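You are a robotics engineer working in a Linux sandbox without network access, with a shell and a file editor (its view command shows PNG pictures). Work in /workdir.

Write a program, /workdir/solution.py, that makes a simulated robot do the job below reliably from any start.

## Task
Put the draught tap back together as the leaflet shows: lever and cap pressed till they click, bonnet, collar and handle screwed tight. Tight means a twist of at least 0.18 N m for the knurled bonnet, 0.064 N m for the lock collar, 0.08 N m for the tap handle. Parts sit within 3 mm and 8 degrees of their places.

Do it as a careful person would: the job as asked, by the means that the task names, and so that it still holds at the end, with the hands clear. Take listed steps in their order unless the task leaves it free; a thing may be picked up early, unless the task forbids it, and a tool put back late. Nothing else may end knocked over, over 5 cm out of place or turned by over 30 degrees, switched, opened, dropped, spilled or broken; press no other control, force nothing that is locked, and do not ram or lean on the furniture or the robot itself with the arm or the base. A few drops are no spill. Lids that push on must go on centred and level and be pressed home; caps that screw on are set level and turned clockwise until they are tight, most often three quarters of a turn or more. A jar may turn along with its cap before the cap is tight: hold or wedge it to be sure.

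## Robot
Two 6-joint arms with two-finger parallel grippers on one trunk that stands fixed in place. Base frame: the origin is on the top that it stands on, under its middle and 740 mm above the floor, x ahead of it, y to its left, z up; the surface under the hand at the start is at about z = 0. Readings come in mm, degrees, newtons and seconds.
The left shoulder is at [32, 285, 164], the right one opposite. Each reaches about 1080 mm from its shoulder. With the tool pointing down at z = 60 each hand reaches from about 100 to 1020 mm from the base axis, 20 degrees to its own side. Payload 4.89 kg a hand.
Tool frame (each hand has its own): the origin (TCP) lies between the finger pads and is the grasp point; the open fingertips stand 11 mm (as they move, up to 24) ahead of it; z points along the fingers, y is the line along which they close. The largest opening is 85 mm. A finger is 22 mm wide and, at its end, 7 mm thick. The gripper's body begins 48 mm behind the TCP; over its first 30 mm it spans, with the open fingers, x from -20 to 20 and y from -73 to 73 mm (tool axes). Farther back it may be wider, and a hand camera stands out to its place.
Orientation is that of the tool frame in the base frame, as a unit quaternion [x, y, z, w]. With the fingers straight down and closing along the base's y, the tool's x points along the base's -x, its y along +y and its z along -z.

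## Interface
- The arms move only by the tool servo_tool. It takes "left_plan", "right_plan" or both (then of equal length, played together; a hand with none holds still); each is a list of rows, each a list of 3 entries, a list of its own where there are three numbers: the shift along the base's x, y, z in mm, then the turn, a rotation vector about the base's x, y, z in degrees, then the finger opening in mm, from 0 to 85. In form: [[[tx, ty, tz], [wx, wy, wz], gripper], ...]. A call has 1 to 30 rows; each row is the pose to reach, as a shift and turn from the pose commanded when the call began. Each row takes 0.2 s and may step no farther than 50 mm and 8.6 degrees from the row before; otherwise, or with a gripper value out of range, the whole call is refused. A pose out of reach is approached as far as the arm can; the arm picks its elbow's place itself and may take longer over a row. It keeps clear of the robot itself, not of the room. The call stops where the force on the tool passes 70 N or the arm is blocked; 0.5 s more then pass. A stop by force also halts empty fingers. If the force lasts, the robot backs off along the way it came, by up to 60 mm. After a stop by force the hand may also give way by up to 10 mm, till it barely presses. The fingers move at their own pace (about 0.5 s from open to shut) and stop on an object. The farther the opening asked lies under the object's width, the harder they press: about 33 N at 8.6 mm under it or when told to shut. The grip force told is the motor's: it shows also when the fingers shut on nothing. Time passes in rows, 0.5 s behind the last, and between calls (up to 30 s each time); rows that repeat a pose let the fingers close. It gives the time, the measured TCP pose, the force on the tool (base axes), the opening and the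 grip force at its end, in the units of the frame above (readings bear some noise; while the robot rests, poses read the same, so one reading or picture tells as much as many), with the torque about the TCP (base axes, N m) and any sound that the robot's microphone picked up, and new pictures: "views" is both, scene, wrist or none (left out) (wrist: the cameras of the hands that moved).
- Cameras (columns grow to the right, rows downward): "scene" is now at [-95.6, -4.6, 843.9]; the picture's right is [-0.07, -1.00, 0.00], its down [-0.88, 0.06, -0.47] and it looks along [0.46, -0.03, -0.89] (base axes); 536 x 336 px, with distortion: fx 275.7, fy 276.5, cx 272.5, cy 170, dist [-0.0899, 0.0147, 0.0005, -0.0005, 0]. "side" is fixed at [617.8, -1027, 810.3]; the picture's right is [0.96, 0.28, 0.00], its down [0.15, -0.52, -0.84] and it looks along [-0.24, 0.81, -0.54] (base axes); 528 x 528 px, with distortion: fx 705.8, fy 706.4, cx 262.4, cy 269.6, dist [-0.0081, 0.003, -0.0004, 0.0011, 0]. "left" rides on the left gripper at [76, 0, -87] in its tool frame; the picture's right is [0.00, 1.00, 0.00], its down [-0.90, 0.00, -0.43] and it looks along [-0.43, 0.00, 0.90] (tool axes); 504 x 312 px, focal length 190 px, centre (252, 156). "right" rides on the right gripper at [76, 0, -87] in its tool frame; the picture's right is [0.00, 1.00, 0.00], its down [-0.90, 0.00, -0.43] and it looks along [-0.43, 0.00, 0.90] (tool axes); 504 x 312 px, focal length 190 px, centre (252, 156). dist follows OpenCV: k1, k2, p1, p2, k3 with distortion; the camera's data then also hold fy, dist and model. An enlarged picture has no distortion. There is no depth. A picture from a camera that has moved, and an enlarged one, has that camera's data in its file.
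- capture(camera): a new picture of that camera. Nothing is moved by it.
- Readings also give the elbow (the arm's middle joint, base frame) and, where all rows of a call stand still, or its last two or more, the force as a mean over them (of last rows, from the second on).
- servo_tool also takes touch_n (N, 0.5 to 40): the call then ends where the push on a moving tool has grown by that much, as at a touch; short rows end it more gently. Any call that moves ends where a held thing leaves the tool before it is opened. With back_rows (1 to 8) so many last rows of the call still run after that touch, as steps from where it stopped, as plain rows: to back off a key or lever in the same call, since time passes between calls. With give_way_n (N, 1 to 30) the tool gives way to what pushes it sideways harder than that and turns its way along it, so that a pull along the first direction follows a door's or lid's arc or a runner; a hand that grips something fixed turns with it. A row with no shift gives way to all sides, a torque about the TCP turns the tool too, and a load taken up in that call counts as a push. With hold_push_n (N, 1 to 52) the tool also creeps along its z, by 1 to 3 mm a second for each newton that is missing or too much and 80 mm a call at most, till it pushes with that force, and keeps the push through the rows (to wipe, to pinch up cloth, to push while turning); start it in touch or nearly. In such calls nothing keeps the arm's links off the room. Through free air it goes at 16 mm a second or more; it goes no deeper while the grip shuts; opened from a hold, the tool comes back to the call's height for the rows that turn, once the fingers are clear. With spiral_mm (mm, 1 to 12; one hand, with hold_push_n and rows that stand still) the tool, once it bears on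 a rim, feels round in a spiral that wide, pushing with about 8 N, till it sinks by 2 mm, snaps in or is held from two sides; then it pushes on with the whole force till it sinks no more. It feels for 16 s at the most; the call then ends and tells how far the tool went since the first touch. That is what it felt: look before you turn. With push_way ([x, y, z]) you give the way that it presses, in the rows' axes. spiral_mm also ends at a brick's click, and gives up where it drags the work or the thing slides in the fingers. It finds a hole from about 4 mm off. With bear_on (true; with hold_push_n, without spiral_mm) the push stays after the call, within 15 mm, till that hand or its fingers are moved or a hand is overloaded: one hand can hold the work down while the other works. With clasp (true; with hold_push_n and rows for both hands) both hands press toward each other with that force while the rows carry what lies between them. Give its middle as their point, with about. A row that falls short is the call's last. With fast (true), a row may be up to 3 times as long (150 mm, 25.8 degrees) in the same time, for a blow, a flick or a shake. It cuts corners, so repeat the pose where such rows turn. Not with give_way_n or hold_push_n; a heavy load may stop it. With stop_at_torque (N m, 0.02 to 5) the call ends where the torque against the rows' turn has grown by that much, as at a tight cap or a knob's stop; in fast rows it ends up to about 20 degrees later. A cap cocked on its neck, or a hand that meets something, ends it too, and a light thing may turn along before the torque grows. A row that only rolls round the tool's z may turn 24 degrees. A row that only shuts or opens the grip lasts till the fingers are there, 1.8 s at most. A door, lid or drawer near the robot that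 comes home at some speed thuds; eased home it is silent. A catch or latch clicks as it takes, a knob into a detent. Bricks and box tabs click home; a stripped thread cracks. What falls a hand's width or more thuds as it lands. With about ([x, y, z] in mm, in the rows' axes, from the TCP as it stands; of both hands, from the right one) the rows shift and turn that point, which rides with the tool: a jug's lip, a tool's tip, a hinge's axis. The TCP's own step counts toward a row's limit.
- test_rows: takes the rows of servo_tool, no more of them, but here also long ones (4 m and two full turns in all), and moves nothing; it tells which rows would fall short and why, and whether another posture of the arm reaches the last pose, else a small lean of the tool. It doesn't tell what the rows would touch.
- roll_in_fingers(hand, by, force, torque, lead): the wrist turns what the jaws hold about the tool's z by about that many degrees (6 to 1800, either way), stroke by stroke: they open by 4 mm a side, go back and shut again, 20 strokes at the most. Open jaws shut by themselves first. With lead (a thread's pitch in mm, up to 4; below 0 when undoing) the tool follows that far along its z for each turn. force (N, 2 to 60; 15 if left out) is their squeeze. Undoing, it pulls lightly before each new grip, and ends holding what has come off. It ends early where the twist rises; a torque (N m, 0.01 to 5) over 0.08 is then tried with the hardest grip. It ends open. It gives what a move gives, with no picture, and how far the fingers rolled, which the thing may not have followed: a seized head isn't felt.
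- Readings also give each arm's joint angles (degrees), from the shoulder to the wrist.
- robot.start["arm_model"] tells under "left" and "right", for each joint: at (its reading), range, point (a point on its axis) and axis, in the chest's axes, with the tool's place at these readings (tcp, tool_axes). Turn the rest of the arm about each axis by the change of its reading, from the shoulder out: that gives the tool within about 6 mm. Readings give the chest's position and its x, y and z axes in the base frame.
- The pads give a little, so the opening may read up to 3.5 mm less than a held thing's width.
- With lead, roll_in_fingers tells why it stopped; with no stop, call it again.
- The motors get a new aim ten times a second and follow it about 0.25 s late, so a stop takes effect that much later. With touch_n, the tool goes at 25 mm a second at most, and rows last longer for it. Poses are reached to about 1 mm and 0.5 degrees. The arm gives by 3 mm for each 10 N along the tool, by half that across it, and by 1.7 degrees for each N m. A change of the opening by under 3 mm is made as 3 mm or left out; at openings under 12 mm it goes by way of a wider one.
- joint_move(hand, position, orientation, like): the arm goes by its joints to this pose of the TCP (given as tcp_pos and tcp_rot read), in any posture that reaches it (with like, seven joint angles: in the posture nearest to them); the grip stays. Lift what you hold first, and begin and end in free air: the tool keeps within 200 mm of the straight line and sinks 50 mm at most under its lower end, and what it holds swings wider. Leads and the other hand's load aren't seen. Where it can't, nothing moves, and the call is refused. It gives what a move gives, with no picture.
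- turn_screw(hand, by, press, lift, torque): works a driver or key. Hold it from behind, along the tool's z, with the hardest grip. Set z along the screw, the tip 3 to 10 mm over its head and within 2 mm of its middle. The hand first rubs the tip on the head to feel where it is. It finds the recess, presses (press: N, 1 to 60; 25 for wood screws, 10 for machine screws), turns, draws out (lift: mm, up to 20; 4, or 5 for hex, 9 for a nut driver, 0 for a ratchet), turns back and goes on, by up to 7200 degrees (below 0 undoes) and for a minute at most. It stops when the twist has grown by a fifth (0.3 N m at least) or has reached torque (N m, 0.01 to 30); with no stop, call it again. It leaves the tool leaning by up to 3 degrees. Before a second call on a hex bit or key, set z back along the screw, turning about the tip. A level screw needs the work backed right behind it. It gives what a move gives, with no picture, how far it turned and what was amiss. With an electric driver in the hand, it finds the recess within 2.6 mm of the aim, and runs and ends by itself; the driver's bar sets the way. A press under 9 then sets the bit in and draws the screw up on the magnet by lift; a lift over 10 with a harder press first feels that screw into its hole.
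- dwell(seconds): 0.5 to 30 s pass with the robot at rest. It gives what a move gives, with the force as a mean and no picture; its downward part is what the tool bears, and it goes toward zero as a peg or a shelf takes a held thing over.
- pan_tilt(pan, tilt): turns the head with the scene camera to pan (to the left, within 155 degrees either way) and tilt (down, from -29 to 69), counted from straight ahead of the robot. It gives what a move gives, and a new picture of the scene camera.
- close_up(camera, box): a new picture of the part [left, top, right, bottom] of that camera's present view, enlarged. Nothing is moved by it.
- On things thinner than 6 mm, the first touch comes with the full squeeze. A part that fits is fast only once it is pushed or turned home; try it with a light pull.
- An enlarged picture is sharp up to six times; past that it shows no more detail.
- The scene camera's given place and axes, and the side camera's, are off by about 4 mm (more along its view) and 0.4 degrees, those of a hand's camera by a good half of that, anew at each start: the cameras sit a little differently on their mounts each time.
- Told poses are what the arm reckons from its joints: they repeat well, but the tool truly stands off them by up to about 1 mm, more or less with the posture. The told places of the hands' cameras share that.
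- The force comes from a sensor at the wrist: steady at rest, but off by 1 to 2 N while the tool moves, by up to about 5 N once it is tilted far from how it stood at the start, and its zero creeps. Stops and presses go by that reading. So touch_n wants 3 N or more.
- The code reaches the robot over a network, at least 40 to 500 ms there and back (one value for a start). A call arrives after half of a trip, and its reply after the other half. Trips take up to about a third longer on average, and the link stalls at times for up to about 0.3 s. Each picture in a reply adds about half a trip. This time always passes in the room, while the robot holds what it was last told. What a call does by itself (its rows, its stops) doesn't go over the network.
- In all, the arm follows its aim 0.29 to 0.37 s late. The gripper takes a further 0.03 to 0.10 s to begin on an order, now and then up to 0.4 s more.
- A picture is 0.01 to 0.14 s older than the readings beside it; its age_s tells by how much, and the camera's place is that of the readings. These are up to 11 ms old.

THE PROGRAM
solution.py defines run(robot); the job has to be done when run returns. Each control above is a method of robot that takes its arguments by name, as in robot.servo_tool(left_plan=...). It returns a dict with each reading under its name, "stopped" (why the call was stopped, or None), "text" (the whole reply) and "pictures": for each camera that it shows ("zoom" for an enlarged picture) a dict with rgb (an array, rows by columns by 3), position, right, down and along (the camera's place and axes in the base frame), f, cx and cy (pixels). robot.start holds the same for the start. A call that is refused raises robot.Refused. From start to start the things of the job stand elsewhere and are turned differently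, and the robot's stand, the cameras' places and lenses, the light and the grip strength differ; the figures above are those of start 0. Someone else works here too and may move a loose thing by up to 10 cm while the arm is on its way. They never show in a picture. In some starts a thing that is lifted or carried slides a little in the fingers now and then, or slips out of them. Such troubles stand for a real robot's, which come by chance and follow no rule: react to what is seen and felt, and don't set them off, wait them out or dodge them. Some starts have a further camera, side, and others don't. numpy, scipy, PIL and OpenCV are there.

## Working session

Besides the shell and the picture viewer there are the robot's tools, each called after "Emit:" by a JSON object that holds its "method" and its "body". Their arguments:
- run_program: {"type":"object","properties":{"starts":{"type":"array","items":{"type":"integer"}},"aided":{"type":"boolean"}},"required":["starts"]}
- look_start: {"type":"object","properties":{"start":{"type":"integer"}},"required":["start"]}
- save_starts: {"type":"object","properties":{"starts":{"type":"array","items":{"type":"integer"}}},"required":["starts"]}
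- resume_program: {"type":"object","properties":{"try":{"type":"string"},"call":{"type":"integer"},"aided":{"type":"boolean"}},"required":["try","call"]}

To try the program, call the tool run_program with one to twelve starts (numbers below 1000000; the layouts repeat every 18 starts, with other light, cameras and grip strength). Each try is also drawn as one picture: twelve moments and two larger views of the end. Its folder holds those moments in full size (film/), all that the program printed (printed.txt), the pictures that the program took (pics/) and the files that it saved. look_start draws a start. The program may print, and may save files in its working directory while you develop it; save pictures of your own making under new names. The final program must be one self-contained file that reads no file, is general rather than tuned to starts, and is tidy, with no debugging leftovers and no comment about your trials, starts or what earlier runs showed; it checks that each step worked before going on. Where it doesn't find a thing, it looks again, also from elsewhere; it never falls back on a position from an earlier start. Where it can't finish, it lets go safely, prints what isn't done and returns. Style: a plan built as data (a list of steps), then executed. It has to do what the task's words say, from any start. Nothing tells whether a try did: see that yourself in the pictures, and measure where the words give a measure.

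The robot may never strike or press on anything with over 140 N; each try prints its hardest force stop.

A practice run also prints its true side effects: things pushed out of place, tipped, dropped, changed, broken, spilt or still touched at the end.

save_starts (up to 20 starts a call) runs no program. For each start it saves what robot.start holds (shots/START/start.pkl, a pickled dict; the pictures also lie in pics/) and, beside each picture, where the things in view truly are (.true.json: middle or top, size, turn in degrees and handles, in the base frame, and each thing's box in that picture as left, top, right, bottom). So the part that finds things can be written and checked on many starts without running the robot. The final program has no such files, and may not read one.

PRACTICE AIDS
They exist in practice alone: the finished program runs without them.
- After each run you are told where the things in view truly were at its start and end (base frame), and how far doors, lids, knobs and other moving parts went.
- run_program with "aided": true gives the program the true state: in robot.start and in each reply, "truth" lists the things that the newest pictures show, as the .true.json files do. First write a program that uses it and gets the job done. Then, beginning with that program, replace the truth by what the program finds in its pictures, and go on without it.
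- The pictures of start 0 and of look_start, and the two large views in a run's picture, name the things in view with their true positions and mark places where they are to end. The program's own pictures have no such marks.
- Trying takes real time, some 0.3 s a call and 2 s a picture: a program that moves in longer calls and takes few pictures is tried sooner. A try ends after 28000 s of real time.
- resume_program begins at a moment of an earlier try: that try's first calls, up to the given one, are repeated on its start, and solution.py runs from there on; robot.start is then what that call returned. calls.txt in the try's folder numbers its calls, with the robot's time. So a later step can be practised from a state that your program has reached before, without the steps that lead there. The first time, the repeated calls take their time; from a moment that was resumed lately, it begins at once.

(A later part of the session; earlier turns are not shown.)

```bash
cd /workdir && cat src/d_things.py src/e_hand.py src/f_sight.py
```

```text
# ---------------------------------------------------------------- the things

@dataclass
class Part:
    name: str
    shape: Shape
    tint: str           # '' for chrome
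    looks: tuple        # length and width from afar
    width: float        # between the fingers
    bite: float         # how far from its base the fingertips take it
    rest: float         # its base over the neck's rim when it has been set on
    home: float         # the same when it is home
    tight: float = 0.   # the twist that counts as tight
    lies: float = 90.   # the slant of its axis when it lies on its side
    stands: bool = True

    @property
    def middle(self):
        return self.shape.height / 2

    def span(self, axis):
        """Its width between the fingers, given its axis in the tool's frame."""
        return self.shape.height if abs(axis[1]) > .7 else self.width

    def lowest(self, axis):
        """The height of its lowest point over its base."""
        r, h = self.shape.p.T
        return (h * axis[2] - r * np.hypot(*axis[:2])).min()

    def resting(self, spot, lean, yaw=0.):
        """Its pose when it rests on a spot with its axis at this slant."""
        axis = turn(z=yaw) @ turn(y=lean) @ UP
        return Pose(spot - self.middle * axis * [1, 1, 0] - self.lowest(axis) * UP, axis)

    def balls(self, pose):
        """Balls (x, y, z, radius) that stand for it."""
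        heights = np.linspace(4, self.shape.height - 4, int(self.shape.height / 12) + 1)
        ring = [(self.shape.radius - 4) * turn(z=a)[0, :2] @ across(pose.axis) for a in range(0, 360, 60)]
        return np.array([[*pose.at(h) + out, 5] for h in heights for out in ring])


def washer(bore, radius):
    """A ring that is the same either way up."""
    return Shape([(bore + .8, 0), (radius - .8, 0), (radius, .8), (radius, 8.2), (radius - .8, 9), (bore + .8, 9), (bore, 8.2),
                  (bore, .8)])


BALL_AT, BALL_RADIUS = 11.6, 7.5
BALL = [(BALL_RADIUS * np.cos(a), BALL_AT + BALL_RADIUS * np.sin(a)) for a in np.radians(np.linspace(-54, 41, 7))]
SEAT_BORE = Shape([(0, 0), (5.2, 0), (5.2, 6), (0, 6)])
NECK = Shape([(0, -22), (12, -22), (12, -.8), (11.4, 0), (10.05, 0), (9.2, -1.5), (9.2, -20), (0, -20)], faint=[1, 2])
SEAT = Part('ball seat', Shape([(6, 0), (8.7, 0), (8.7, 9), (7.5, 9), (5.2, 6), (5.2, .8)]),
            'white', (21, 19), width=17, bite=4, rest=-4, home=-20)
LEVER = Part('ball lever', Shape([(0, 0), (3.3, 0), (4.4, 1.2), *BALL, (4.4, 16.6), (4.4, 30.2), (4.1, 37.6), (3.1, 39),
                                  (3.1, 46.5), (2.3, 48), (0, 48)]),
             '', (48, 11), width=8.6, bite=36.3, rest=-7, home=-20, lies=97, stands=False)
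CUP = Part('bearing cup', washer(4.8, 8.7),
           'blue', (22, 20), width=17, bite=4.5, rest=-3, home=-3)
BONNET = Part('bonnet', Shape([(13.2, 0), (15, 0), (15, 12), (14, 15.8), (10.5, 17.6), (5.7, 18), (5.7, 14.7), (12.4, 14.7),
                               (12.4, .8)]),
              '', (29, 28), width=30, bite=2, rest=-2.5, home=-9.4, tight=.18)
COLLAR = Part('lock collar', washer(4.7, 10),
              'yellow', (24, 22), width=20, bite=2, rest=16.8, home=10.9, tight=.064)
HANDLE = Part('handle', Shape([(0, 0), (7.6, 0), (7.7, 12), (8.5, 35), (10.4, 60), (11.7, 80), (11.6, 87.8), (4.8, 87.8),
                               (4.8, 95), (3.8, 96), (0, 96)]),
              'red', (80, 30), width=23, bite=55, rest=27.2, home=19.5, tight=.08, lies=87.5)
CAP = Part('cap', Shape([(0, 9), (5.1, 9), (5.1, .8), (5.9, 0), (11.1, 0), (11.9, .8), (11.9, 13.6), (10.7, 15.2), (6.6, 18.2),
                         (0, 18.7)]),
           'black', (23, 21), width=24, bite=4, rest=109.5, home=108.2)

RIM, PITCH = 119.3, 1.5
TAP = [Solid((23.5, 0, 4), (52.5, 54, 4)), Solid((49.5, 0, 55), (4, 29, 55)), Solid((10, 0, 87), (35, 15, 15)),
       Solid((-34, 0, 75), (4, 0, 22), 7), Solid((0, 0, RIM - 10), (0, 0, 10), 12)]
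BOARD = [Solid((0, 0, 5), (70, 35, 5)), Solid((-35, 0, 18), (0, 0, 9), 12), Solid((35, 0, 18), (0, 0, 9), 12)]
LEAFLET = [Solid((96, 0, 133), (166, 212, 5), axes=turn(y=-54))]
MAST = [Solid((0, 0, 50), (0, 0, 50), 50), Solid((-5, 0, 120), (65, 26, 18)), Solid((-25, 0, 270), (0, 0, 150), 20, turn(y=-8))]
TRUNK = [Solid(s.middle, s.half, s.radius + 12, s.axes) for s in MAST] + [Solid((40, y, 90), (0, 0, 90), 75) for y in (420, -420)]
FIXTURES = {'leaflet': (LEAFLET, range(-44, 45, 4), (90, 240)), 'tap': (TAP, range(0, 360, 10), (130, 130)),
            'board': (BOARD, range(0, 180, 6), (130, 130))}


class Room:
    """What is known to stand on the table."""

    def __init__(self):
        self.places, self.blobs, self.stack, self.level = {}, [], [], 0.

    def fixture(self, *names):
        return [solid.placed(*self.places[name]) for name in names if name in self.places for solid in FIXTURES[name][0]]

    def solids(self, but=None):
        """Everything that could be in the way, except the small thing at one spot."""
        blobs = [blob.solid() for blob in self.blobs if but is None or not blob.at(but)]
        return MAST + self.fixture(*FIXTURES) + self.stack + blobs

    def floor(self, spot):
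        """The spot of the table, the board or the tap's plate that is under a point."""
        spot = spot * [1, 1, 0]
        plates = [self.fixture(name)[0] for name in ('tap', 'board') if name in self.places]
        raised = [2 * plate.half[2] for plate in plates if plate.distance(spot + UP) < 0]
        return spot + UP * (self.level + max(raised, default=0))

    def settle(self, part, pose):
        """The pose of rest that is nearest to a pose that was seen."""
        lean = next((rest for rest in (0, part.lies, 180) if abs(rest - slant(pose.axis)) < 8), slant(pose.axis))
        foot, middle = pose.base[2] + part.lowest(pose.axis), pose.at(part.middle)
        reach = np.hypot(*pose.axis[:2]) * part.middle + 4
        floors = [self.floor(middle + reach * turn(z=a)[0])[2] for a in range(0, 360, 30)]
        floor = min(floors, key=lambda z: abs(z - foot))
        return part.resting(np.r_[middle[:2], np.clip(foot, floor - .6, floor + .6)], lean, bearing(pose.axis))

    def in_sight(self, eye, point, solids):
        line = point + np.outer(np.arange(14, np.linalg.norm(eye - point), 6), unit(eye - point))
        return min(solid.distance(line).min() for solid in solids) > 9

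    def take_in(self, chart):
        """Adds the fixtures that a map shows for the first time, and renews the small things that it covers."""
        for name, (model, yaws, reach) in FIXTURES.items():
            place = name not in self.places and chart.find(model, yaws, reach, MAST + self.fixture(*FIXTURES))
            if place:
                self.places[name] = place
        printed, plain = TRUNK + self.fixture('leaflet') + self.stack, self.fixture('tap', 'board')
        fresh = chart.blobs(printed, plain)
        self.blobs = fresh + [old for old in self.blobs
                              if not chart.bare(old.spot) and not any(new.at(old.spot) for new in fresh)]

    def note(self, part, pose):
        """Puts a part that was seen closely in the place of what was known there."""
        middle, lying = pose.at(part.middle), abs(pose.axis[2]) < .7
        size = (part.shape.height if lying else 2 * part.shape.radius), 2 * part.shape.radius
        shares = {tint: float(tint == part.tint) for tint in ('blue', 'yellow', 'red', 'white', 'black')}
        self.blobs = [blob for blob in self.blobs if not blob.at(middle)]
        self.blobs.append(Blob(middle, bearing(pose.axis), max(size), min(size), False, shares))

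    def align(self, neck):
        """Shifts all that is known so that the tap's neck is where it was measured."""
        by, self.level = (neck - self.places['tap'][0]) * [1, 1, 0], neck[2] - RIM
        self.places = {name: (origin + by, yaw) for name, (origin, yaw) in self.places.items()}
        for blob in self.blobs:
            blob.spot = blob.spot + by


# ---------------------------------------------------------------- the hands

class Mishap(Exception):
    """A step did not come off."""


class Miss(Mishap):
    """A part could not be taken as it was seen."""


class Slip(Mishap):
    """The held part has left the fingers."""


class Lost(Mishap):
    """A part cannot be found anywhere."""


def aim(yaw, pitch=0.):
    """The tool pointing down; a pitch over 0 leans it so that its camera rises."""
    return turn(z=yaw) @ turn(y=pitch) @ np.diag([-1., 1., -1.])


def fingertip(opening):
    """How far the fingertips stand ahead of the TCP."""
    return np.interp(opening, [17, 30, 40, 85], [24, 23.2, 22.3, 10.6])


def hand_balls(opening):
    """Balls (x, y, z, radius) that stand for the hand in its own frame; the farther back, the more they have to spare."""
    y, tip = opening / 2, fingertip(min(opening, 40))
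    finger = [(x, y + 3.5, tip - z, 3.5) for x in (-7.5, 0, 7.5) for z in (3.5, 9, 16, 24, 32)]
    finger += [(x, y + 7, tip - z, 6.5) for x in (-3, 3) for z in (12, 20, 28)]
    finger += [(x, y + out, tip - z, r) for x in (-6, 6) for out, z, r in ((9, 48, 14), (21, 53, 14), (27, 72, 16))]
    finger += [(0, 52, -70, 23), (0, 22, -72, 25)]
    body = [(0, 0, -125, 46), (0, 0, -165, 48), (0, 0, -200, 55), (-42, 0, -99, 26), (80, 0, -98, 28)]
    return np.array([(x, side * y, z, r) for x, y, z, r in finger for side in (1, -1)] + body, float)


class Hand:
    FLANGE, KNUCKLE, OFFSET, UPPER, FORE = 242, 100, 134, 425, 392

    def __init__(self, robot, name, room):
        self.robot, self.name, self.room, self.reply = robot, name, room, robot.start
        self.side = 1 if name == 'left' else -1
        self.shoulder = np.add(robot.start['arm_model'][name]['point'][0], robot.start['chest position'])
        self.pos, self.rot = self.start = self.measured()
        self.lens = robot.start['pictures'][name]
        self.camera = (self.lens['position'] - self.pos) @ self.rot
        self.opening, self.mount, self.neck = min(self.read('width'), 85), np.zeros(6), None
        self.part = self.held = None
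        self.heard, self.parked = '', self.shoulder * [1, 1, 0] + [390, -20 * self.side, 400]
        self.beside = [(a * [1, -1, 1], b * [1, -1, 1], r + 25) for a, b, r in self.links(self.parked[None], aim(0)[None])[0]]

    @property
    def gap(self):
        """How far apart the fingers are."""
        return self.part.span(self.held.axis) if self.part else self.opening

    def read(self, what):
        return np.array(self.reply[f'{self.name}_{what}'], float)

    def measured(self):
        return self.read('tcp_pos'), Rot.from_quat(self.read('tcp_rot')).as_matrix()

    def heading(self, pos, rot):
        """The bearing of the arm's plane."""
        r = pos - self.FLANGE * rot[..., 2] - self.shoulder
        aside = np.arcsin(self.OFFSET / np.maximum(np.hypot(r[..., 0], r[..., 1]), self.OFFSET))
        return np.degrees(np.arctan2(r[..., 1], r[..., 0]) + self.side * aside)

    def yaw(self, pos, rot):
        """The tool's yaw, counted the way round that the wrist can turn."""
        heading = self.heading(pos, rot)
        return heading + (bearing(rot[:, 1]) - 90 - heading + 180) % 360 - 180

    def links(self, pos, rot):
        """The arm's links (ends and radius) from its foot to its wrist at each pose, and whether it reaches that pose."""
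        heading = np.radians(self.heading(pos, rot))
        out = np.c_[np.cos(heading), np.sin(heading), 0 * heading]
        left, shoulder = np.cross(UP, out), np.broadcast_to(self.shoulder, out.shape)
        link, aside = np.cross(rot[..., 2], left), self.side * self.OFFSET * left
        wrist = pos - self.FLANGE * rot[..., 2]
        knuckle = wrist - self.KNUCKLE * unit(link)
        cuff = knuckle + aside
        span, ahead = np.linalg.norm(cuff - shoulder, axis=1), unit(cuff - shoulder)
        along = (span ** 2 + self.UPPER ** 2 - self.FORE ** 2) / (2 * span)
        elbow = shoulder + ahead * along[:, None]
        elbow += np.cross(ahead, left) * np.sqrt(np.maximum(self.UPPER ** 2 - along ** 2, 0))[:, None]
        reached = (span > 140) & (span < self.UPPER + self.FORE - 20) & (((wrist - shoulder) * out).sum(1) > 60)
        reached &= (np.linalg.norm(link, axis=1) > .5) & ((rot[..., 0] * unit(link)).sum(1) < np.cos(np.radians(12)))
        return [(shoulder * [1, 1, 0], shoulder, 95), (shoulder, shoulder - aside, 90), (shoulder - aside, elbow - aside, 69),
                (elbow, cuff, 45), (cuff, knuckle, 50), (knuckle, wrist, 50)], reached

    def clearance(self, poses, opening, solids, load=None):
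        """The free room round the arm, the hand and its load at each pose; far below 0 where it is out of reach."""
        pos, rot = (np.array(a) for a in zip(*poses))
        links, reached = self.links(pos, rot)
        own = hand_balls(opening)
        arm = np.stack([a + t * (b - a) for a, b, _ in links[3:] for t in (.5, .75, 1)], 1)
        balls = np.concatenate([pos[:, None] + own[:, :3] @ rot.transpose(0, 2, 1), arm], 1)
        radii = np.r_[own[:, 3], [60, 60, 72], [72] * 6]
        room = (balls[..., 2] - radii)[:, radii > 7].min(1) + 6
        for some, near in ((np.s_[-18:], self.beside), (np.s_[-6:], links[:3]), (np.s_[-18:-9], links[:4])):
            for a, b, radius in near:
                ray, step = balls[:, some] - a[:, None], (b - a)[:, None]
                t = np.clip((ray * step).sum(2) / (step * step).sum(2), 0, 1)
                room = np.minimum(room, (np.linalg.norm(ray - t[..., None] * step, axis=2) - radii[some]).min(1) - radius)
        if load is not None:
            balls = np.concatenate([balls, pos[:, None] + load[:, :3] @ rot.transpose(0, 2, 1)], 1)
            radii = np.r_[radii, load[:, 3]]
        for solid in solids:
            room = np.minimum(room, (solid.distance(balls) - radii).min(1))
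        return np.where(reached, room, -99)

    def rows(self, poses):
        rows, last = [], np.zeros(3)
        for pos, rot in poses:
            w = Rot.from_matrix(rot @ self.rot.T).as_rotvec(degrees=True)
            last = min((w, w - 360 * unit(w)), key=lambda v: np.linalg.norm(v - last))
            rows.append([(pos - self.pos).tolist(), last.tolist(), float(self.opening)])
        return {f'{self.name}_plan': rows}

    def play(self, poses, **how):
        """Moves through poses, one to a row; tells whether the move was stopped."""
        try:
            self.reply = self.robot.servo_tool(**self.rows(poses), **how)
        except self.robot.Refused as refusal:
            raise Mishap(f'a move was refused ({refusal})')
        self.pos, self.rot = poses[-1]
        self.heard += ''.join(line for line in self.reply['text'].splitlines() if line.startswith('heard'))
        stopped = bool(self.reply['stopped']) or 'out of reach' in self.reply['text']
        if stopped or 'hold_push_n' in how:
            self.pos, self.rot = self.measured()
        if self.part and self.read('width') < self.gap / 2:
            self.part = self.held = None
            raise Slip('it slipped out of the fingers')
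        return stopped

    def steps(self, poses, stride):
        """The way through poses in rows that are short enough."""
        rows = []
        for (p0, r0), (p1, r1) in zip([(self.pos, self.rot), *poses], poses):
            w = Rot.from_matrix(r1 @ r0.T).as_rotvec(degrees=True)
            n = int(max(np.linalg.norm(p1 - p0) / stride, np.linalg.norm(w) / 8.2)) + 1
            rows += [(p0 + (p1 - p0) * t, turn(*w * t) @ r0) for t in np.arange(1, n + 1) / n]
        return rows

    def go(self, poses, stride=45, **how):
        """Follows a way and lets the arm settle at its end; tells whether it was stopped."""
        rows = self.steps(poses, stride)
        rows += rows[-1:]
        chunks = np.array_split(np.arange(len(rows)), (len(rows) + 19) // 20)
        return any(self.play([rows[i] for i in chunk], **how) for chunk in chunks)

    def shift(self, by, stride=45, **how):
        return self.go([(self.pos + by, self.rot)], stride, **how)

    def fingers(self, opening):
        self.opening = opening
        self.play([(self.pos, self.rot)])

    def arc(self, pos, rot, height):
        """Poses from over the tool to over a goal, swinging round the arm's base at one height."""
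        ends = [(self.pos, self.rot), (pos, rot)]
        polar = np.array([(np.hypot(*(p - self.shoulder)[:2]), bearing(p - self.shoulder), self.yaw(p, r)) for p, r in ends])
        first, last = (turn(z=-yaw) @ r for (_, r), yaw in zip(ends, polar[:, 2]))
        lean = Rot.from_matrix(last @ first.T).as_rotvec(degrees=True)
        n = int(max(np.hypot(*(pos - self.pos)[:2]) / 38, (abs(polar[1, 2] - polar[0, 2]) + np.linalg.norm(lean)) / 8)) + 1
        poses = []
        for t in np.linspace(0, 1, n + 1):
            far, swing, yaw = polar[0] + t * (polar[1] - polar[0])
            poses.append((self.shoulder * [1, 1, 0] + turn(z=swing) @ [far, 0, height], turn(z=yaw) @ turn(*lean * t) @ first))
        return poses

    def route(self, pos, rot, then=()):
        """The lowest clear way to a pose, straight up, across and straight down; None if there is none."""
        load = self.part.balls(self.held) if self.part else None
        solids, refusals = self.room.solids(), 0
        for height in np.arange(max(self.pos[2], pos[2]), 460, 25):
            arc = self.arc(pos, rot, height)
            room = self.clearance(arc, self.gap, solids, load)
            if room.min() > max(3, min(14, room[0] - 2, room[-1] - 2)):
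                check = [*arc[:-1:len(arc) // 12 + 1], arc[-1], (pos, rot), *then]
                if 'fall short' not in self.robot.test_rows(**self.rows(check))['text']:
                    return [*arc, (pos, rot)]
                refusals += 1
                if refusals == 2:
                    return None
        return None

    def follow(self, route):
        for poses in (route, route[-1:]):
            if self.go(poses):
                break
            off = self.read('tcp_pos') - self.pos
            if np.linalg.norm(off) < 1.5:
                self.pos = self.pos + .3 * off
                return
            self.pos, self.rot = self.measured()
        raise Mishap(f'the {self.name} arm was held up on its way')

    def park(self):
        goal = self.parked, aim(0)
        if np.linalg.norm(self.pos - self.parked) > 20:
            self.follow(self.route(*goal) or [*self.arc(*goal, 420), goal])

    def look(self, point, half):
        """An enlarged picture of what is within half of a point."""
        whole = View(self.lens, self.mount)
        point = self.start[0] + self.start[1] @ ((point - self.pos) @ self.rot)
        right, down = whole.axes[:, 0], unit(np.cross(point - whole.eye, whole.axes[:, 0]))
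        uv = whole.project(point + half * np.array([right, -right, down, -down]))
        size = np.array(whole.rgb.shape[1::-1])
        span = size * np.clip((np.ptp(uv, axis=0) / size).max(), 1 / 6, 1)
        corner = np.clip((uv.min(0) + uv.max(0) - span) / 2, 0, size - span)
        box = [int(v) for v in np.round([*corner, *corner + span])]
        return View(self.robot.close_up(camera=self.name, box=box)['pictures']['zoom'], self.mount)


# ---------------------------------------------------------------- telling how a part lies

def tinted(view, part, pose):
    """Whether the picture has the part's tint where the pose puts it."""
    side = np.array(across(pose.axis))
    rings = [pose.at(h * part.shape.height) + .8 * part.width / 2 * turn(z=a)[0, :2] @ side
             for h in (.6, .9) for a in range(0, 360, 10)]
    shares = {k: m.mean() for k, m in tints(view.sample(np.array([rings])), np.median(view.rgb, axis=(0, 1))).items()}
    colour = max(shares['blue'], shares['yellow'], shares['red'])
    return {'': colour < .3, 'black': colour + shares['white'] < .3}.get(part.tint, shares.get(part.tint, 0) > .25)


def nearby(part, pose, yaws, leans):
    """The pose of a lying part, turned and tipped a little about its middle."""
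    if abs(pose.axis[2]) > .7:
        axis = UP * np.sign(pose.axis[2])
        return [Pose(pose.at(part.middle) - part.middle * axis, axis)]
    axes = [turn(z=bearing(pose.axis) + yaw) @ turn(y=slant(pose.axis) + lean) @ UP for yaw, lean in product(yaws, leans)]
    return [Pose(pose.at(part.middle) - part.middle * axis, axis) for axis in axes]


def pick_out(view, part, spot, reach):
    """The likeliest pose of a part that rests within reach of a spot, or None."""
    on_end = [part.resting(spot, lean) for lean in (0, 180)]
    lying = [part.resting(spot, part.lies, yaw) for yaw in range(0, 360, 9)]
    fits = []
    for poses in (on_end, lying) if part.stands else (lying,):
        for rough in match(view, part.shape, poses, reach, .7)[:3]:
            close = match(view, part.shape, nearby(part, rough, (-4, -2, 0, 2, 4), (0, 16, -16)), 3, .25)[0]
            fit = refine([view], part.shape, close, (2, 2, 4, 1, 1, 3))
            if close.score + 2 * boldness(view, part.shape, close) > .85 and tinted(view, part, fit):
                fits.append(Pose(fit.base, fit.axis, (fit.score + close.score) / 2))
        if any(fit.score > GOOD for fit in fits):
            break

    def merit(fit):
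        return fit.score + part.stands * (.03 * fit.axis[2] - .015 * abs(fit.base[2] + part.lowest(fit.axis) - spot[2]))

    return max(fits, default=None, key=merit)


def pin_down(first, second, part, pose, room):
    """The pose seen in one view, made exact by a second one, which also tells which end is up; None if that doesn't show it there."""
    poses = nearby(part, pose, (0,), range(-24, 25, 4))
    if abs(pose.axis[2]) > .7 and slant(unit(second.eye - pose.base)) > 20:
        poses.append(Pose(poses[0].at(part.shape.height), -poses[0].axis))
    seen = max(match(second, part.shape, poses, 9, .25), key=lambda fit: fit.score + .025 * fit.axis[2])
    middle = meeting([first.eye, second.eye], [pose.at(part.middle), seen.at(part.middle)])
    tilt = 3 if abs(pose.axis[2]) < .7 else .3
    fit = refine([first, second], part.shape, Pose(middle - part.middle * seen.axis, seen.axis), (2, 2, 2, tilt, tilt, 3))
    fit = match(second, part.shape, [room.settle(part, fit)], 4, .15)[0]
    fit = refine([second], part.shape, fit, (1, 1, .05, .02, .02, 2))
    return fit if fit.score > FAIR else None


def in_fingers(view, part, pose, rot):
    """The pose of a held part, which may have slid or turned between the pads."""
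    middle, side = pose.at(part.middle), np.cross(rot[:, 1], pose.axis)
    if part.stands:
        view.veils = [Solid(middle + y * rot[:, 1] * (part.width / 2 + 4), (40, 4.9, 60), axes=rot) for y in (1, -1)]

    def best(angles):
        axes = [turn(*rot[:, 1] * a) @ pose.axis for a in angles]
        seen = match(view, part.shape, [Pose(middle - part.middle * axis, axis) for axis in axes], 12, .2)[0]
        middles = [view.onto(seen.at(part.middle), middle, normal) for normal in (side, unit(view.eye - middle), rot[:, 2])]
        fits = [refine([view], part.shape, Pose(m - part.middle * seen.axis, seen.axis), (1, .3, 1, .3, 1, .3), rot)
                for m in middles]
        return max(fits, key=lambda fit: fit.score + .03 * (fit is fits[0]))

    fit, turned = best([0]), best(range(-48, 49, 4))
    if turned.score > fit.score + .07:
        fit = turned
    if abs((fit.at(part.middle) - middle) @ side) < 1.6 and fit.axis @ pose.axis > np.cos(np.radians(4)):
        slid = (view.onto(fit.at(part.middle), middle, side) - middle) @ pose.axis
        return Pose(pose.at(slid), pose.axis, fit.score)
    return fit
```

```bash
cd /workdir && sed -n 1,290p src/g_job.py
```

```text
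# ---------------------------------------------------------------- the job

@dataclass
class Option:
    """A pose that a hand might go to."""
    cost: float
    hand: Hand
    pos: np.ndarray
    rot: np.ndarray
    gap: float


def lean_in_hand(axis):
    """The pitch of the tool at which a part with this axis in the tool's frame is upright."""
    return np.degrees(np.arctan2(axis[0], -axis[2]))


def handlings(part, axis):
    """How often a part that is held with this axis must be put down before it can be fitted."""
    lean = 90 if abs(axis[1]) > .7 else abs(lean_in_hand(axis))
    return int(lean > 50) if not part.stands else int(np.searchsorted([8, 55, 140], lean))


def grips(part, pose, hands):
    """The ways to take a part, the pads a little above what it rests on."""
    foot, ways = pose.base[2] + part.lowest(pose.axis), []

    def astride(yaws, pitches, high, asides=(0,)):
        for yaw, pitch, aside in product(yaws, pitches, asides):
            point = pose.at(part.middle) * [1, 1, 0] + UP * (foot + (high if pitch == 0 or high > 9 else 1.2))
            ways.append((yaw, pitch, point + (5 * np.sign(pitch) + aside) * turn(z=yaw)[:, 0], 5 * abs(aside)))

    if abs(pose.axis[2]) > .7:
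        astride(range(0, 360, 15), (0, 15, -15, 30, -30) if pose.axis[2] > 0 else (0, 45, -45), part.bite)
    else:
        pitches = (0, 15, -15, 30, -30, 45, 52) + (-45, -52) * part.stands
        for yaw, pitch, spare in product(bearing(pose.axis) + np.array([0, 180]), pitches, (0, 4, 8, 11)):
            point = pose.at(spare + (max(part.bite, 13.6) if abs(pitch) >= 45 else max(part.middle, part.bite - 6)))
            ways.append((yaw, pitch, np.r_[point[:2], max(foot + 1.2, point[2] - part.width / 2)], 5 * spare))
        if not part.stands:
            astride(bearing(pose.axis) + np.array([90, 270]), (0,), 1.2, (0, 3, -3, 6, -6))
            astride(bearing(pose.axis) + np.array([90, 270]), (15, -15), 1.2)
    options = []
    for yaw, pitch, point, extra in ways:
        rot = aim(yaw, pitch)
        span = part.span(pose.axis @ rot)
        cost = 1000 * handlings(part, pose.axis @ rot) + abs(pitch) + extra + span
        pos = point - rot @ [-11 * np.sign(pitch), 0, fingertip(span)]
        x, _, z = (pose.at(BALL_AT) - pos) @ rot
        if span > 2 * BALL_RADIUS or np.hypot(max(abs(x) - 11, 0), max(z - fingertip(span), 0)) > BALL_RADIUS:
            options += [Option(cost + 20 * (9 - play), hand, pos, rot, span + play) for hand in hands for play in (9, 4)]
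    return options


class Job:
    def __init__(self, robot):
        self.robot, self.room = robot, Room()
        self.hands = {name: Hand(robot, name, self.room) for name in ('left', 'right')}
        self.hand, self.top, self.left_at = self.hands['right'], 0., None

    # ---- getting about

    def rank(self, options, but=None):
        """The options that a hand can come straight down to, cheapest first."""
        solids, ranked = self.room.solids(but), []
        for hand, gap in dict.fromkeys((option.hand, option.gap) for option in options):
            own = [option for option in options if option.hand is hand and option.gap == gap]
            load = hand.part.balls(hand.held) if hand.part else None
            column = [(option.pos + UP * up, option.rot) for option in own for up in (0, 12, 30, 55, 90, 130)]
            for option, room in zip(own, hand.clearance(column, gap, solids, load).reshape(len(own), -1).min(1)):
                swing = abs(hand.yaw(option.pos, option.rot) - hand.yaw(hand.pos, hand.rot))
                effort = swing / 20 + 10 * (hand is not self.hand) + np.linalg.norm(option.pos - hand.shoulder) / 10
                if room > .3:
                    ranked.append((option.cost + effort + 8 * max(0, 12 - room), option))
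        return [option for _, option in sorted(ranked, key=lambda pair: pair[0])]

    def go_to(self, options, over=0., but=None, suits=lambda option: True):
        """Brings a hand to, or over, the best option that it has a way to; None if there is none."""
        refused = []
        for option in self.rank(options, but):
            hand = option.hand
            if refused.count(hand) >= 12 or not suits(option):
                continue
            if hand is not self.hand:
                self.hand.park()
                self.hand = hand
            if not hand.part:
                hand.opening = option.gap
            route = hand.route(option.pos + UP * over, option.rot, [(option.pos, option.rot)])
            if route:
                hand.follow(route)
                return option
            refused.append(hand)
        return None

    def look_down(self, point, half, hands=None):
        """A hand camera's picture, from nearly straight above, of what is within half of a point."""
        solids, options = self.room.solids(point), []
        for hand, yaw, rise in product(hands or self.hands.values(), range(0, 360, 20), (0, 45, 90, 150)):
            height, rot = np.clip(3.2 * half, 170, 380) + rise, aim(yaw)
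            eye = point + UP * height + rot[:, 0] * max(.08 * height, half - .22 * height)
            hidden = not self.room.in_sight(eye, point, solids)
            options.append(Option(rise / 3 + 100 * hidden, hand, eye - rot @ hand.camera, rot, 30))
        option = self.go_to(options)
        return option and option.hand.look(point, half)

    # ---- getting to know the table

    def survey(self, pan=0):
        """Maps the table with the head's camera."""
        self.clear_off()
        whole = View(self.robot.pan_tilt(pan=pan, tilt=69)['pictures']['scene'])
        uv = whole.project([(x, y, 0) for x in (-90, 740) for y in (-600, 600)]).clip(0, whole.rgb.shape[1::-1])
        low, span = uv.min(0), np.ptp(uv, axis=0)
        boxes = [np.r_[low + span * corner, low + span * np.add(corner, .53)] for corner in product((0, .47), repeat=2)]
        tiles = [self.robot.close_up(camera='scene', box=[int(v) for v in box])['pictures']['zoom'] for box in boxes]
        self.room.take_in(Map([View(tile) for tile in tiles]))

    def scan(self, spot):
        """Maps a piece of the table with a hand's camera."""
        view = self.look_down(spot * [1, 1, 0], 150)
        if view:
            self.room.take_in(Map([view]))

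    def find_tap(self):
        for pan in (0, 25, -25):
            self.survey(pan)
            if len(self.room.places) == len(FIXTURES):
                break
        if 'tap' not in self.room.places:
            raise Mishap('the tap is nowhere to be seen')

    def measure_neck(self, name):
        """Finds the tap's neck as one hand reckons it, and how that hand's camera sits on its mount."""
        hand, neck = self.hands[name], self.room.places['tap'][0] + UP * RIM

        def sight(view, reach):
            poses = [Pose(neck + unit(view.eye - neck) * d, UP) for d in range(-8, 9, 4)]
            return refine([view], NECK, match(view, NECK, poses, reach, .2)[0], (3, 3, 3, .1, .1, .1))

        def solve(views, fits, leeway):
            def miss(x):
                errors = [(View(view.pic, x[:6]).project(neck + x[6:]) - view.project(fit.base)) / view.f * 150
                          for view, fit in zip(views, fits) if fit.score > FAIR]
                return np.r_[np.ravel(errors) / .1, x / [3, 3, 5, .4, .4, .4, 20, 20, leeway]]
            x = least_squares(miss, np.zeros(9), loss='soft_l1').x
            return x[:6], neck + x[6:]

        views = [self.look_down(neck, 42, [hand])]
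        fits = [sight(views[0], 28)] if views[0] else []
        if not fits or fits[0].score < FAIR:
            raise Mishap(f"the {name} hand's camera does not show the tap's neck")
        neck = views[0].onto(fits[0].base, neck)
        for yaw, height in ((-140, 130), (-140, 40), (-45, 40), (45, 40), (140, 40)):
            hand.opening, pos = 40, neck + UP * height
            hand.follow(self.way(pos, aim(hand.heading(pos, aim(0)) + yaw)))
            views.append(hand.look(neck, 24))
            fits.append(sight(views[-1], 9))
        hand.mount, neck = solve(views, fits, 1)

        hand.opening = 0
        hand.go([(neck + UP * (fingertip(0) + 7) + 7 * hand.rot[:, 0], hand.rot)], 4)
        if hand.shift(-12 * UP, .8, touch_n=4):
            neck[2] = hand.pos[2] - fingertip(0)
        hand.shift(20 * UP)
        views = [View(view.pic, hand.mount) for view in views]
        fits = [refine([view], NECK, Pose(neck, UP), (1, 1, 1, .1, .1, .1)) for view in views]
        hand.mount, hand.neck = solve(views, fits, .1)
        if sum(fit.score > FAIR for fit in fits) < 4:
            raise Mishap(f"the {name} hand's pictures of the neck do not agree")
        self.room.align(hand.neck)

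    def way(self, pos, rot):
        route = self.hand.route(pos, rot)
        if not route:
            raise Mishap(f'the {self.hand.name} arm has no clear way')
        return route

    # ---- fetching a part

    def spots(self, part):
        """Spots where a part may be, and how far from them; looks about as it runs out of them."""
        tap, yaw = self.room.places['tap']
        areas = [tap + turn(z=yaw) @ [110, 0, 0], None, *(np.array([x, y, 0.]) for x, y in SEARCHED), None]
        plates = [self.room.fixture(name)[0].middle for name in ('board', 'tap') if name in self.room.places]
        tried = []
        if self.left_at is not None:
            tried.append(self.left_at)
            areas.insert(0, self.left_at)
            yield self.left_at, 28
        while True:
            fresh = [blob for blob in self.room.blobs if all(np.linalg.norm(blob.spot - spot) > 12 for spot in tried)]
            blob = max(fresh, key=lambda b: b.likeness(part), default=None)
            if blob and (blob.likeness(part) > .2 or not areas):
                tried.append(blob.spot)
                areas[:0] = [blob.spot] * bool(areas)
                yield blob.spot, 28
            elif plates and len(areas) <= len(SEARCHED) + len(plates) + 1:
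                yield plates.pop(0), 62
            elif not areas:
                return
            elif areas[0] is None:
                areas.pop(0)
                self.survey()
            else:
                self.scan(areas.pop(0))

    def fetch(self, part):
        """Finds a part and lifts it; where that fails it looks again, and after a few times elsewhere."""
        for spot, reach in self.spots(part):
            shunned = []
            for _ in range(4):
                floor = self.room.floor(spot)
                view = self.look_down(floor + UP * max(spot[2], 9), reach + max(part.middle, 15))
                if not view:
                    break
                view.hide(self.room.fixture('tap')[1:] + self.room.stack)
                pose = pick_out(view, part, floor, reach)
                if not pose:
                    break
                spot, reach = pose.at(part.middle), 28
                self.room.note(part, pose)
                try:
                    return self.take(part, view, pose, shunned)
                except Miss as miss:
                    print(f'{part.name}: {miss}; looking again')
        raise Lost(f'the {part.name} cannot be found within reach')

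    def take(self, part, first, pose, shunned):
        """Lifts a part that was seen in a first view; the grip that is tried is added to those shunned."""
        middle = pose.at(part.middle)
        floor = max(self.room.floor(point)[2] for point in (middle, pose.at(part.bite)))
        rough = part.resting(np.r_[middle[:2], floor], slant(pose.axis), bearing(pose.axis))
        options, solids = grips(part, rough, self.hands.values()), self.room.solids(middle)
        over = (part.shape.height - part.bite if pose.axis[2] > .7 else 2 * part.shape.radius) + 12
        for option in options:
            eye = option.pos + UP * over + option.rot @ option.hand.camera
            option.cost += 60 * (not self.room.in_sight(eye, middle, solids))
            option.cost += 150 * sum(option.rot[:, 0] @ rot[:, 0] > .8 for rot in shunned)
        option = self.go_to(options, over, middle)
        if not option:
            raise Miss(f'no hand can get at the {part.name}')
        hand = option.hand
        shunned.append(option.rot)
        exact = pin_down(first, hand.look(middle, 8 + max(part.middle, 14)), part, pose, self.room)
        if not exact:
            raise Miss(f'the {part.name} is no longer as it was seen')
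        if exact.axis @ pose.axis < 0 and len(shunned) < 8:
            return self.take(part, first, exact, shunned)
        goal = option.pos + exact.at(part.middle) - rough.at(part.middle)
        option = min(grips(part, exact, [hand]), key=lambda o: np.linalg.norm(o.pos - goal) + 50 * np.linalg.norm(o.rot - option.rot))
        hand.go([(option.pos + UP * (over - 4), option.rot)])
        if hand.go([(option.pos, option.rot)], 3, touch_n=5) and hand.pos[2] > option.pos[2] + 1.5:
            hand.shift(over * UP)
            raise Miss(f'the fingers met something on their way down to the {part.name}')
        hand.fingers(0)
        held, width = exact.into(*hand.measured()), hand.read('width')
        if not -3.6 < width - part.span(held.axis) < 2.5:
            hand.fingers(option.gap)
            hand.shift(over * UP)
            raise Miss(f'the fingers closed to {width:.0f} mm, not on the {part.name}')
        axis = held.axis if abs(held.axis[1]) > .7 else unit(held.axis * [1, 0, 1])
        hand.part, hand.held = part, Pose(held.at(part.middle) * [1, 0, 1] - part.middle * axis, axis)
        self.room.blobs = [blob for blob in self.room.blobs if not blob.at(middle)]
        hand.shift(25 * UP, 8)

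    def check_hold(self):
        """Looks at how the held part now sits in the fingers; tells whether it has left its axis."""
        hand, part = self.hand, self.hand.part
        pos, rot = hand.measured()
        pose = hand.held.out_of(pos, rot)
        fit = in_fingers(hand.look(pose.at(part.middle), 6 + max(part.middle, 14)), part, pose, rot)
        if fit.score < FAIR:
            return False
        hand.held = fit.into(pos, rot)
        return fit.axis is not pose.axis

    def put_down(self):
        """Puts the held part on a free spot of the table, such that it can be taken in a better way."""
        hand, part, held = self.hand, self.hand.part, self.hand.held
        lean, solids = lean_in_hand(held.axis), self.room.solids()
        pitches = [(lean + s + 180) % 360 - 180 for s in (0, part.lies, -part.lies, 180)[not part.stands:]]
        pitch = next((p for p in pitches if abs(p) < 56 and abs(held.axis[1]) < .7), 0)
        spots = np.array([(x, y, 0.) for x in range(140, 520, 40) for y in range(-320, 321, 40)
                          if np.hypot(x - hand.shoulder[0], abs(y) - abs(hand.shoulder[1])) > 340])
        room = np.min([solid.distance(spots + 8 * UP) for solid in solids], axis=0)
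        options = []
        for (spot, free), yaw in product(sorted(zip(spots, room), key=lambda s: -min(s[1], 110))[:60], range(0, 360, 30)):
            rot = aim(yaw, pitch)
            pose = held.out_of(np.zeros(3), rot)
```

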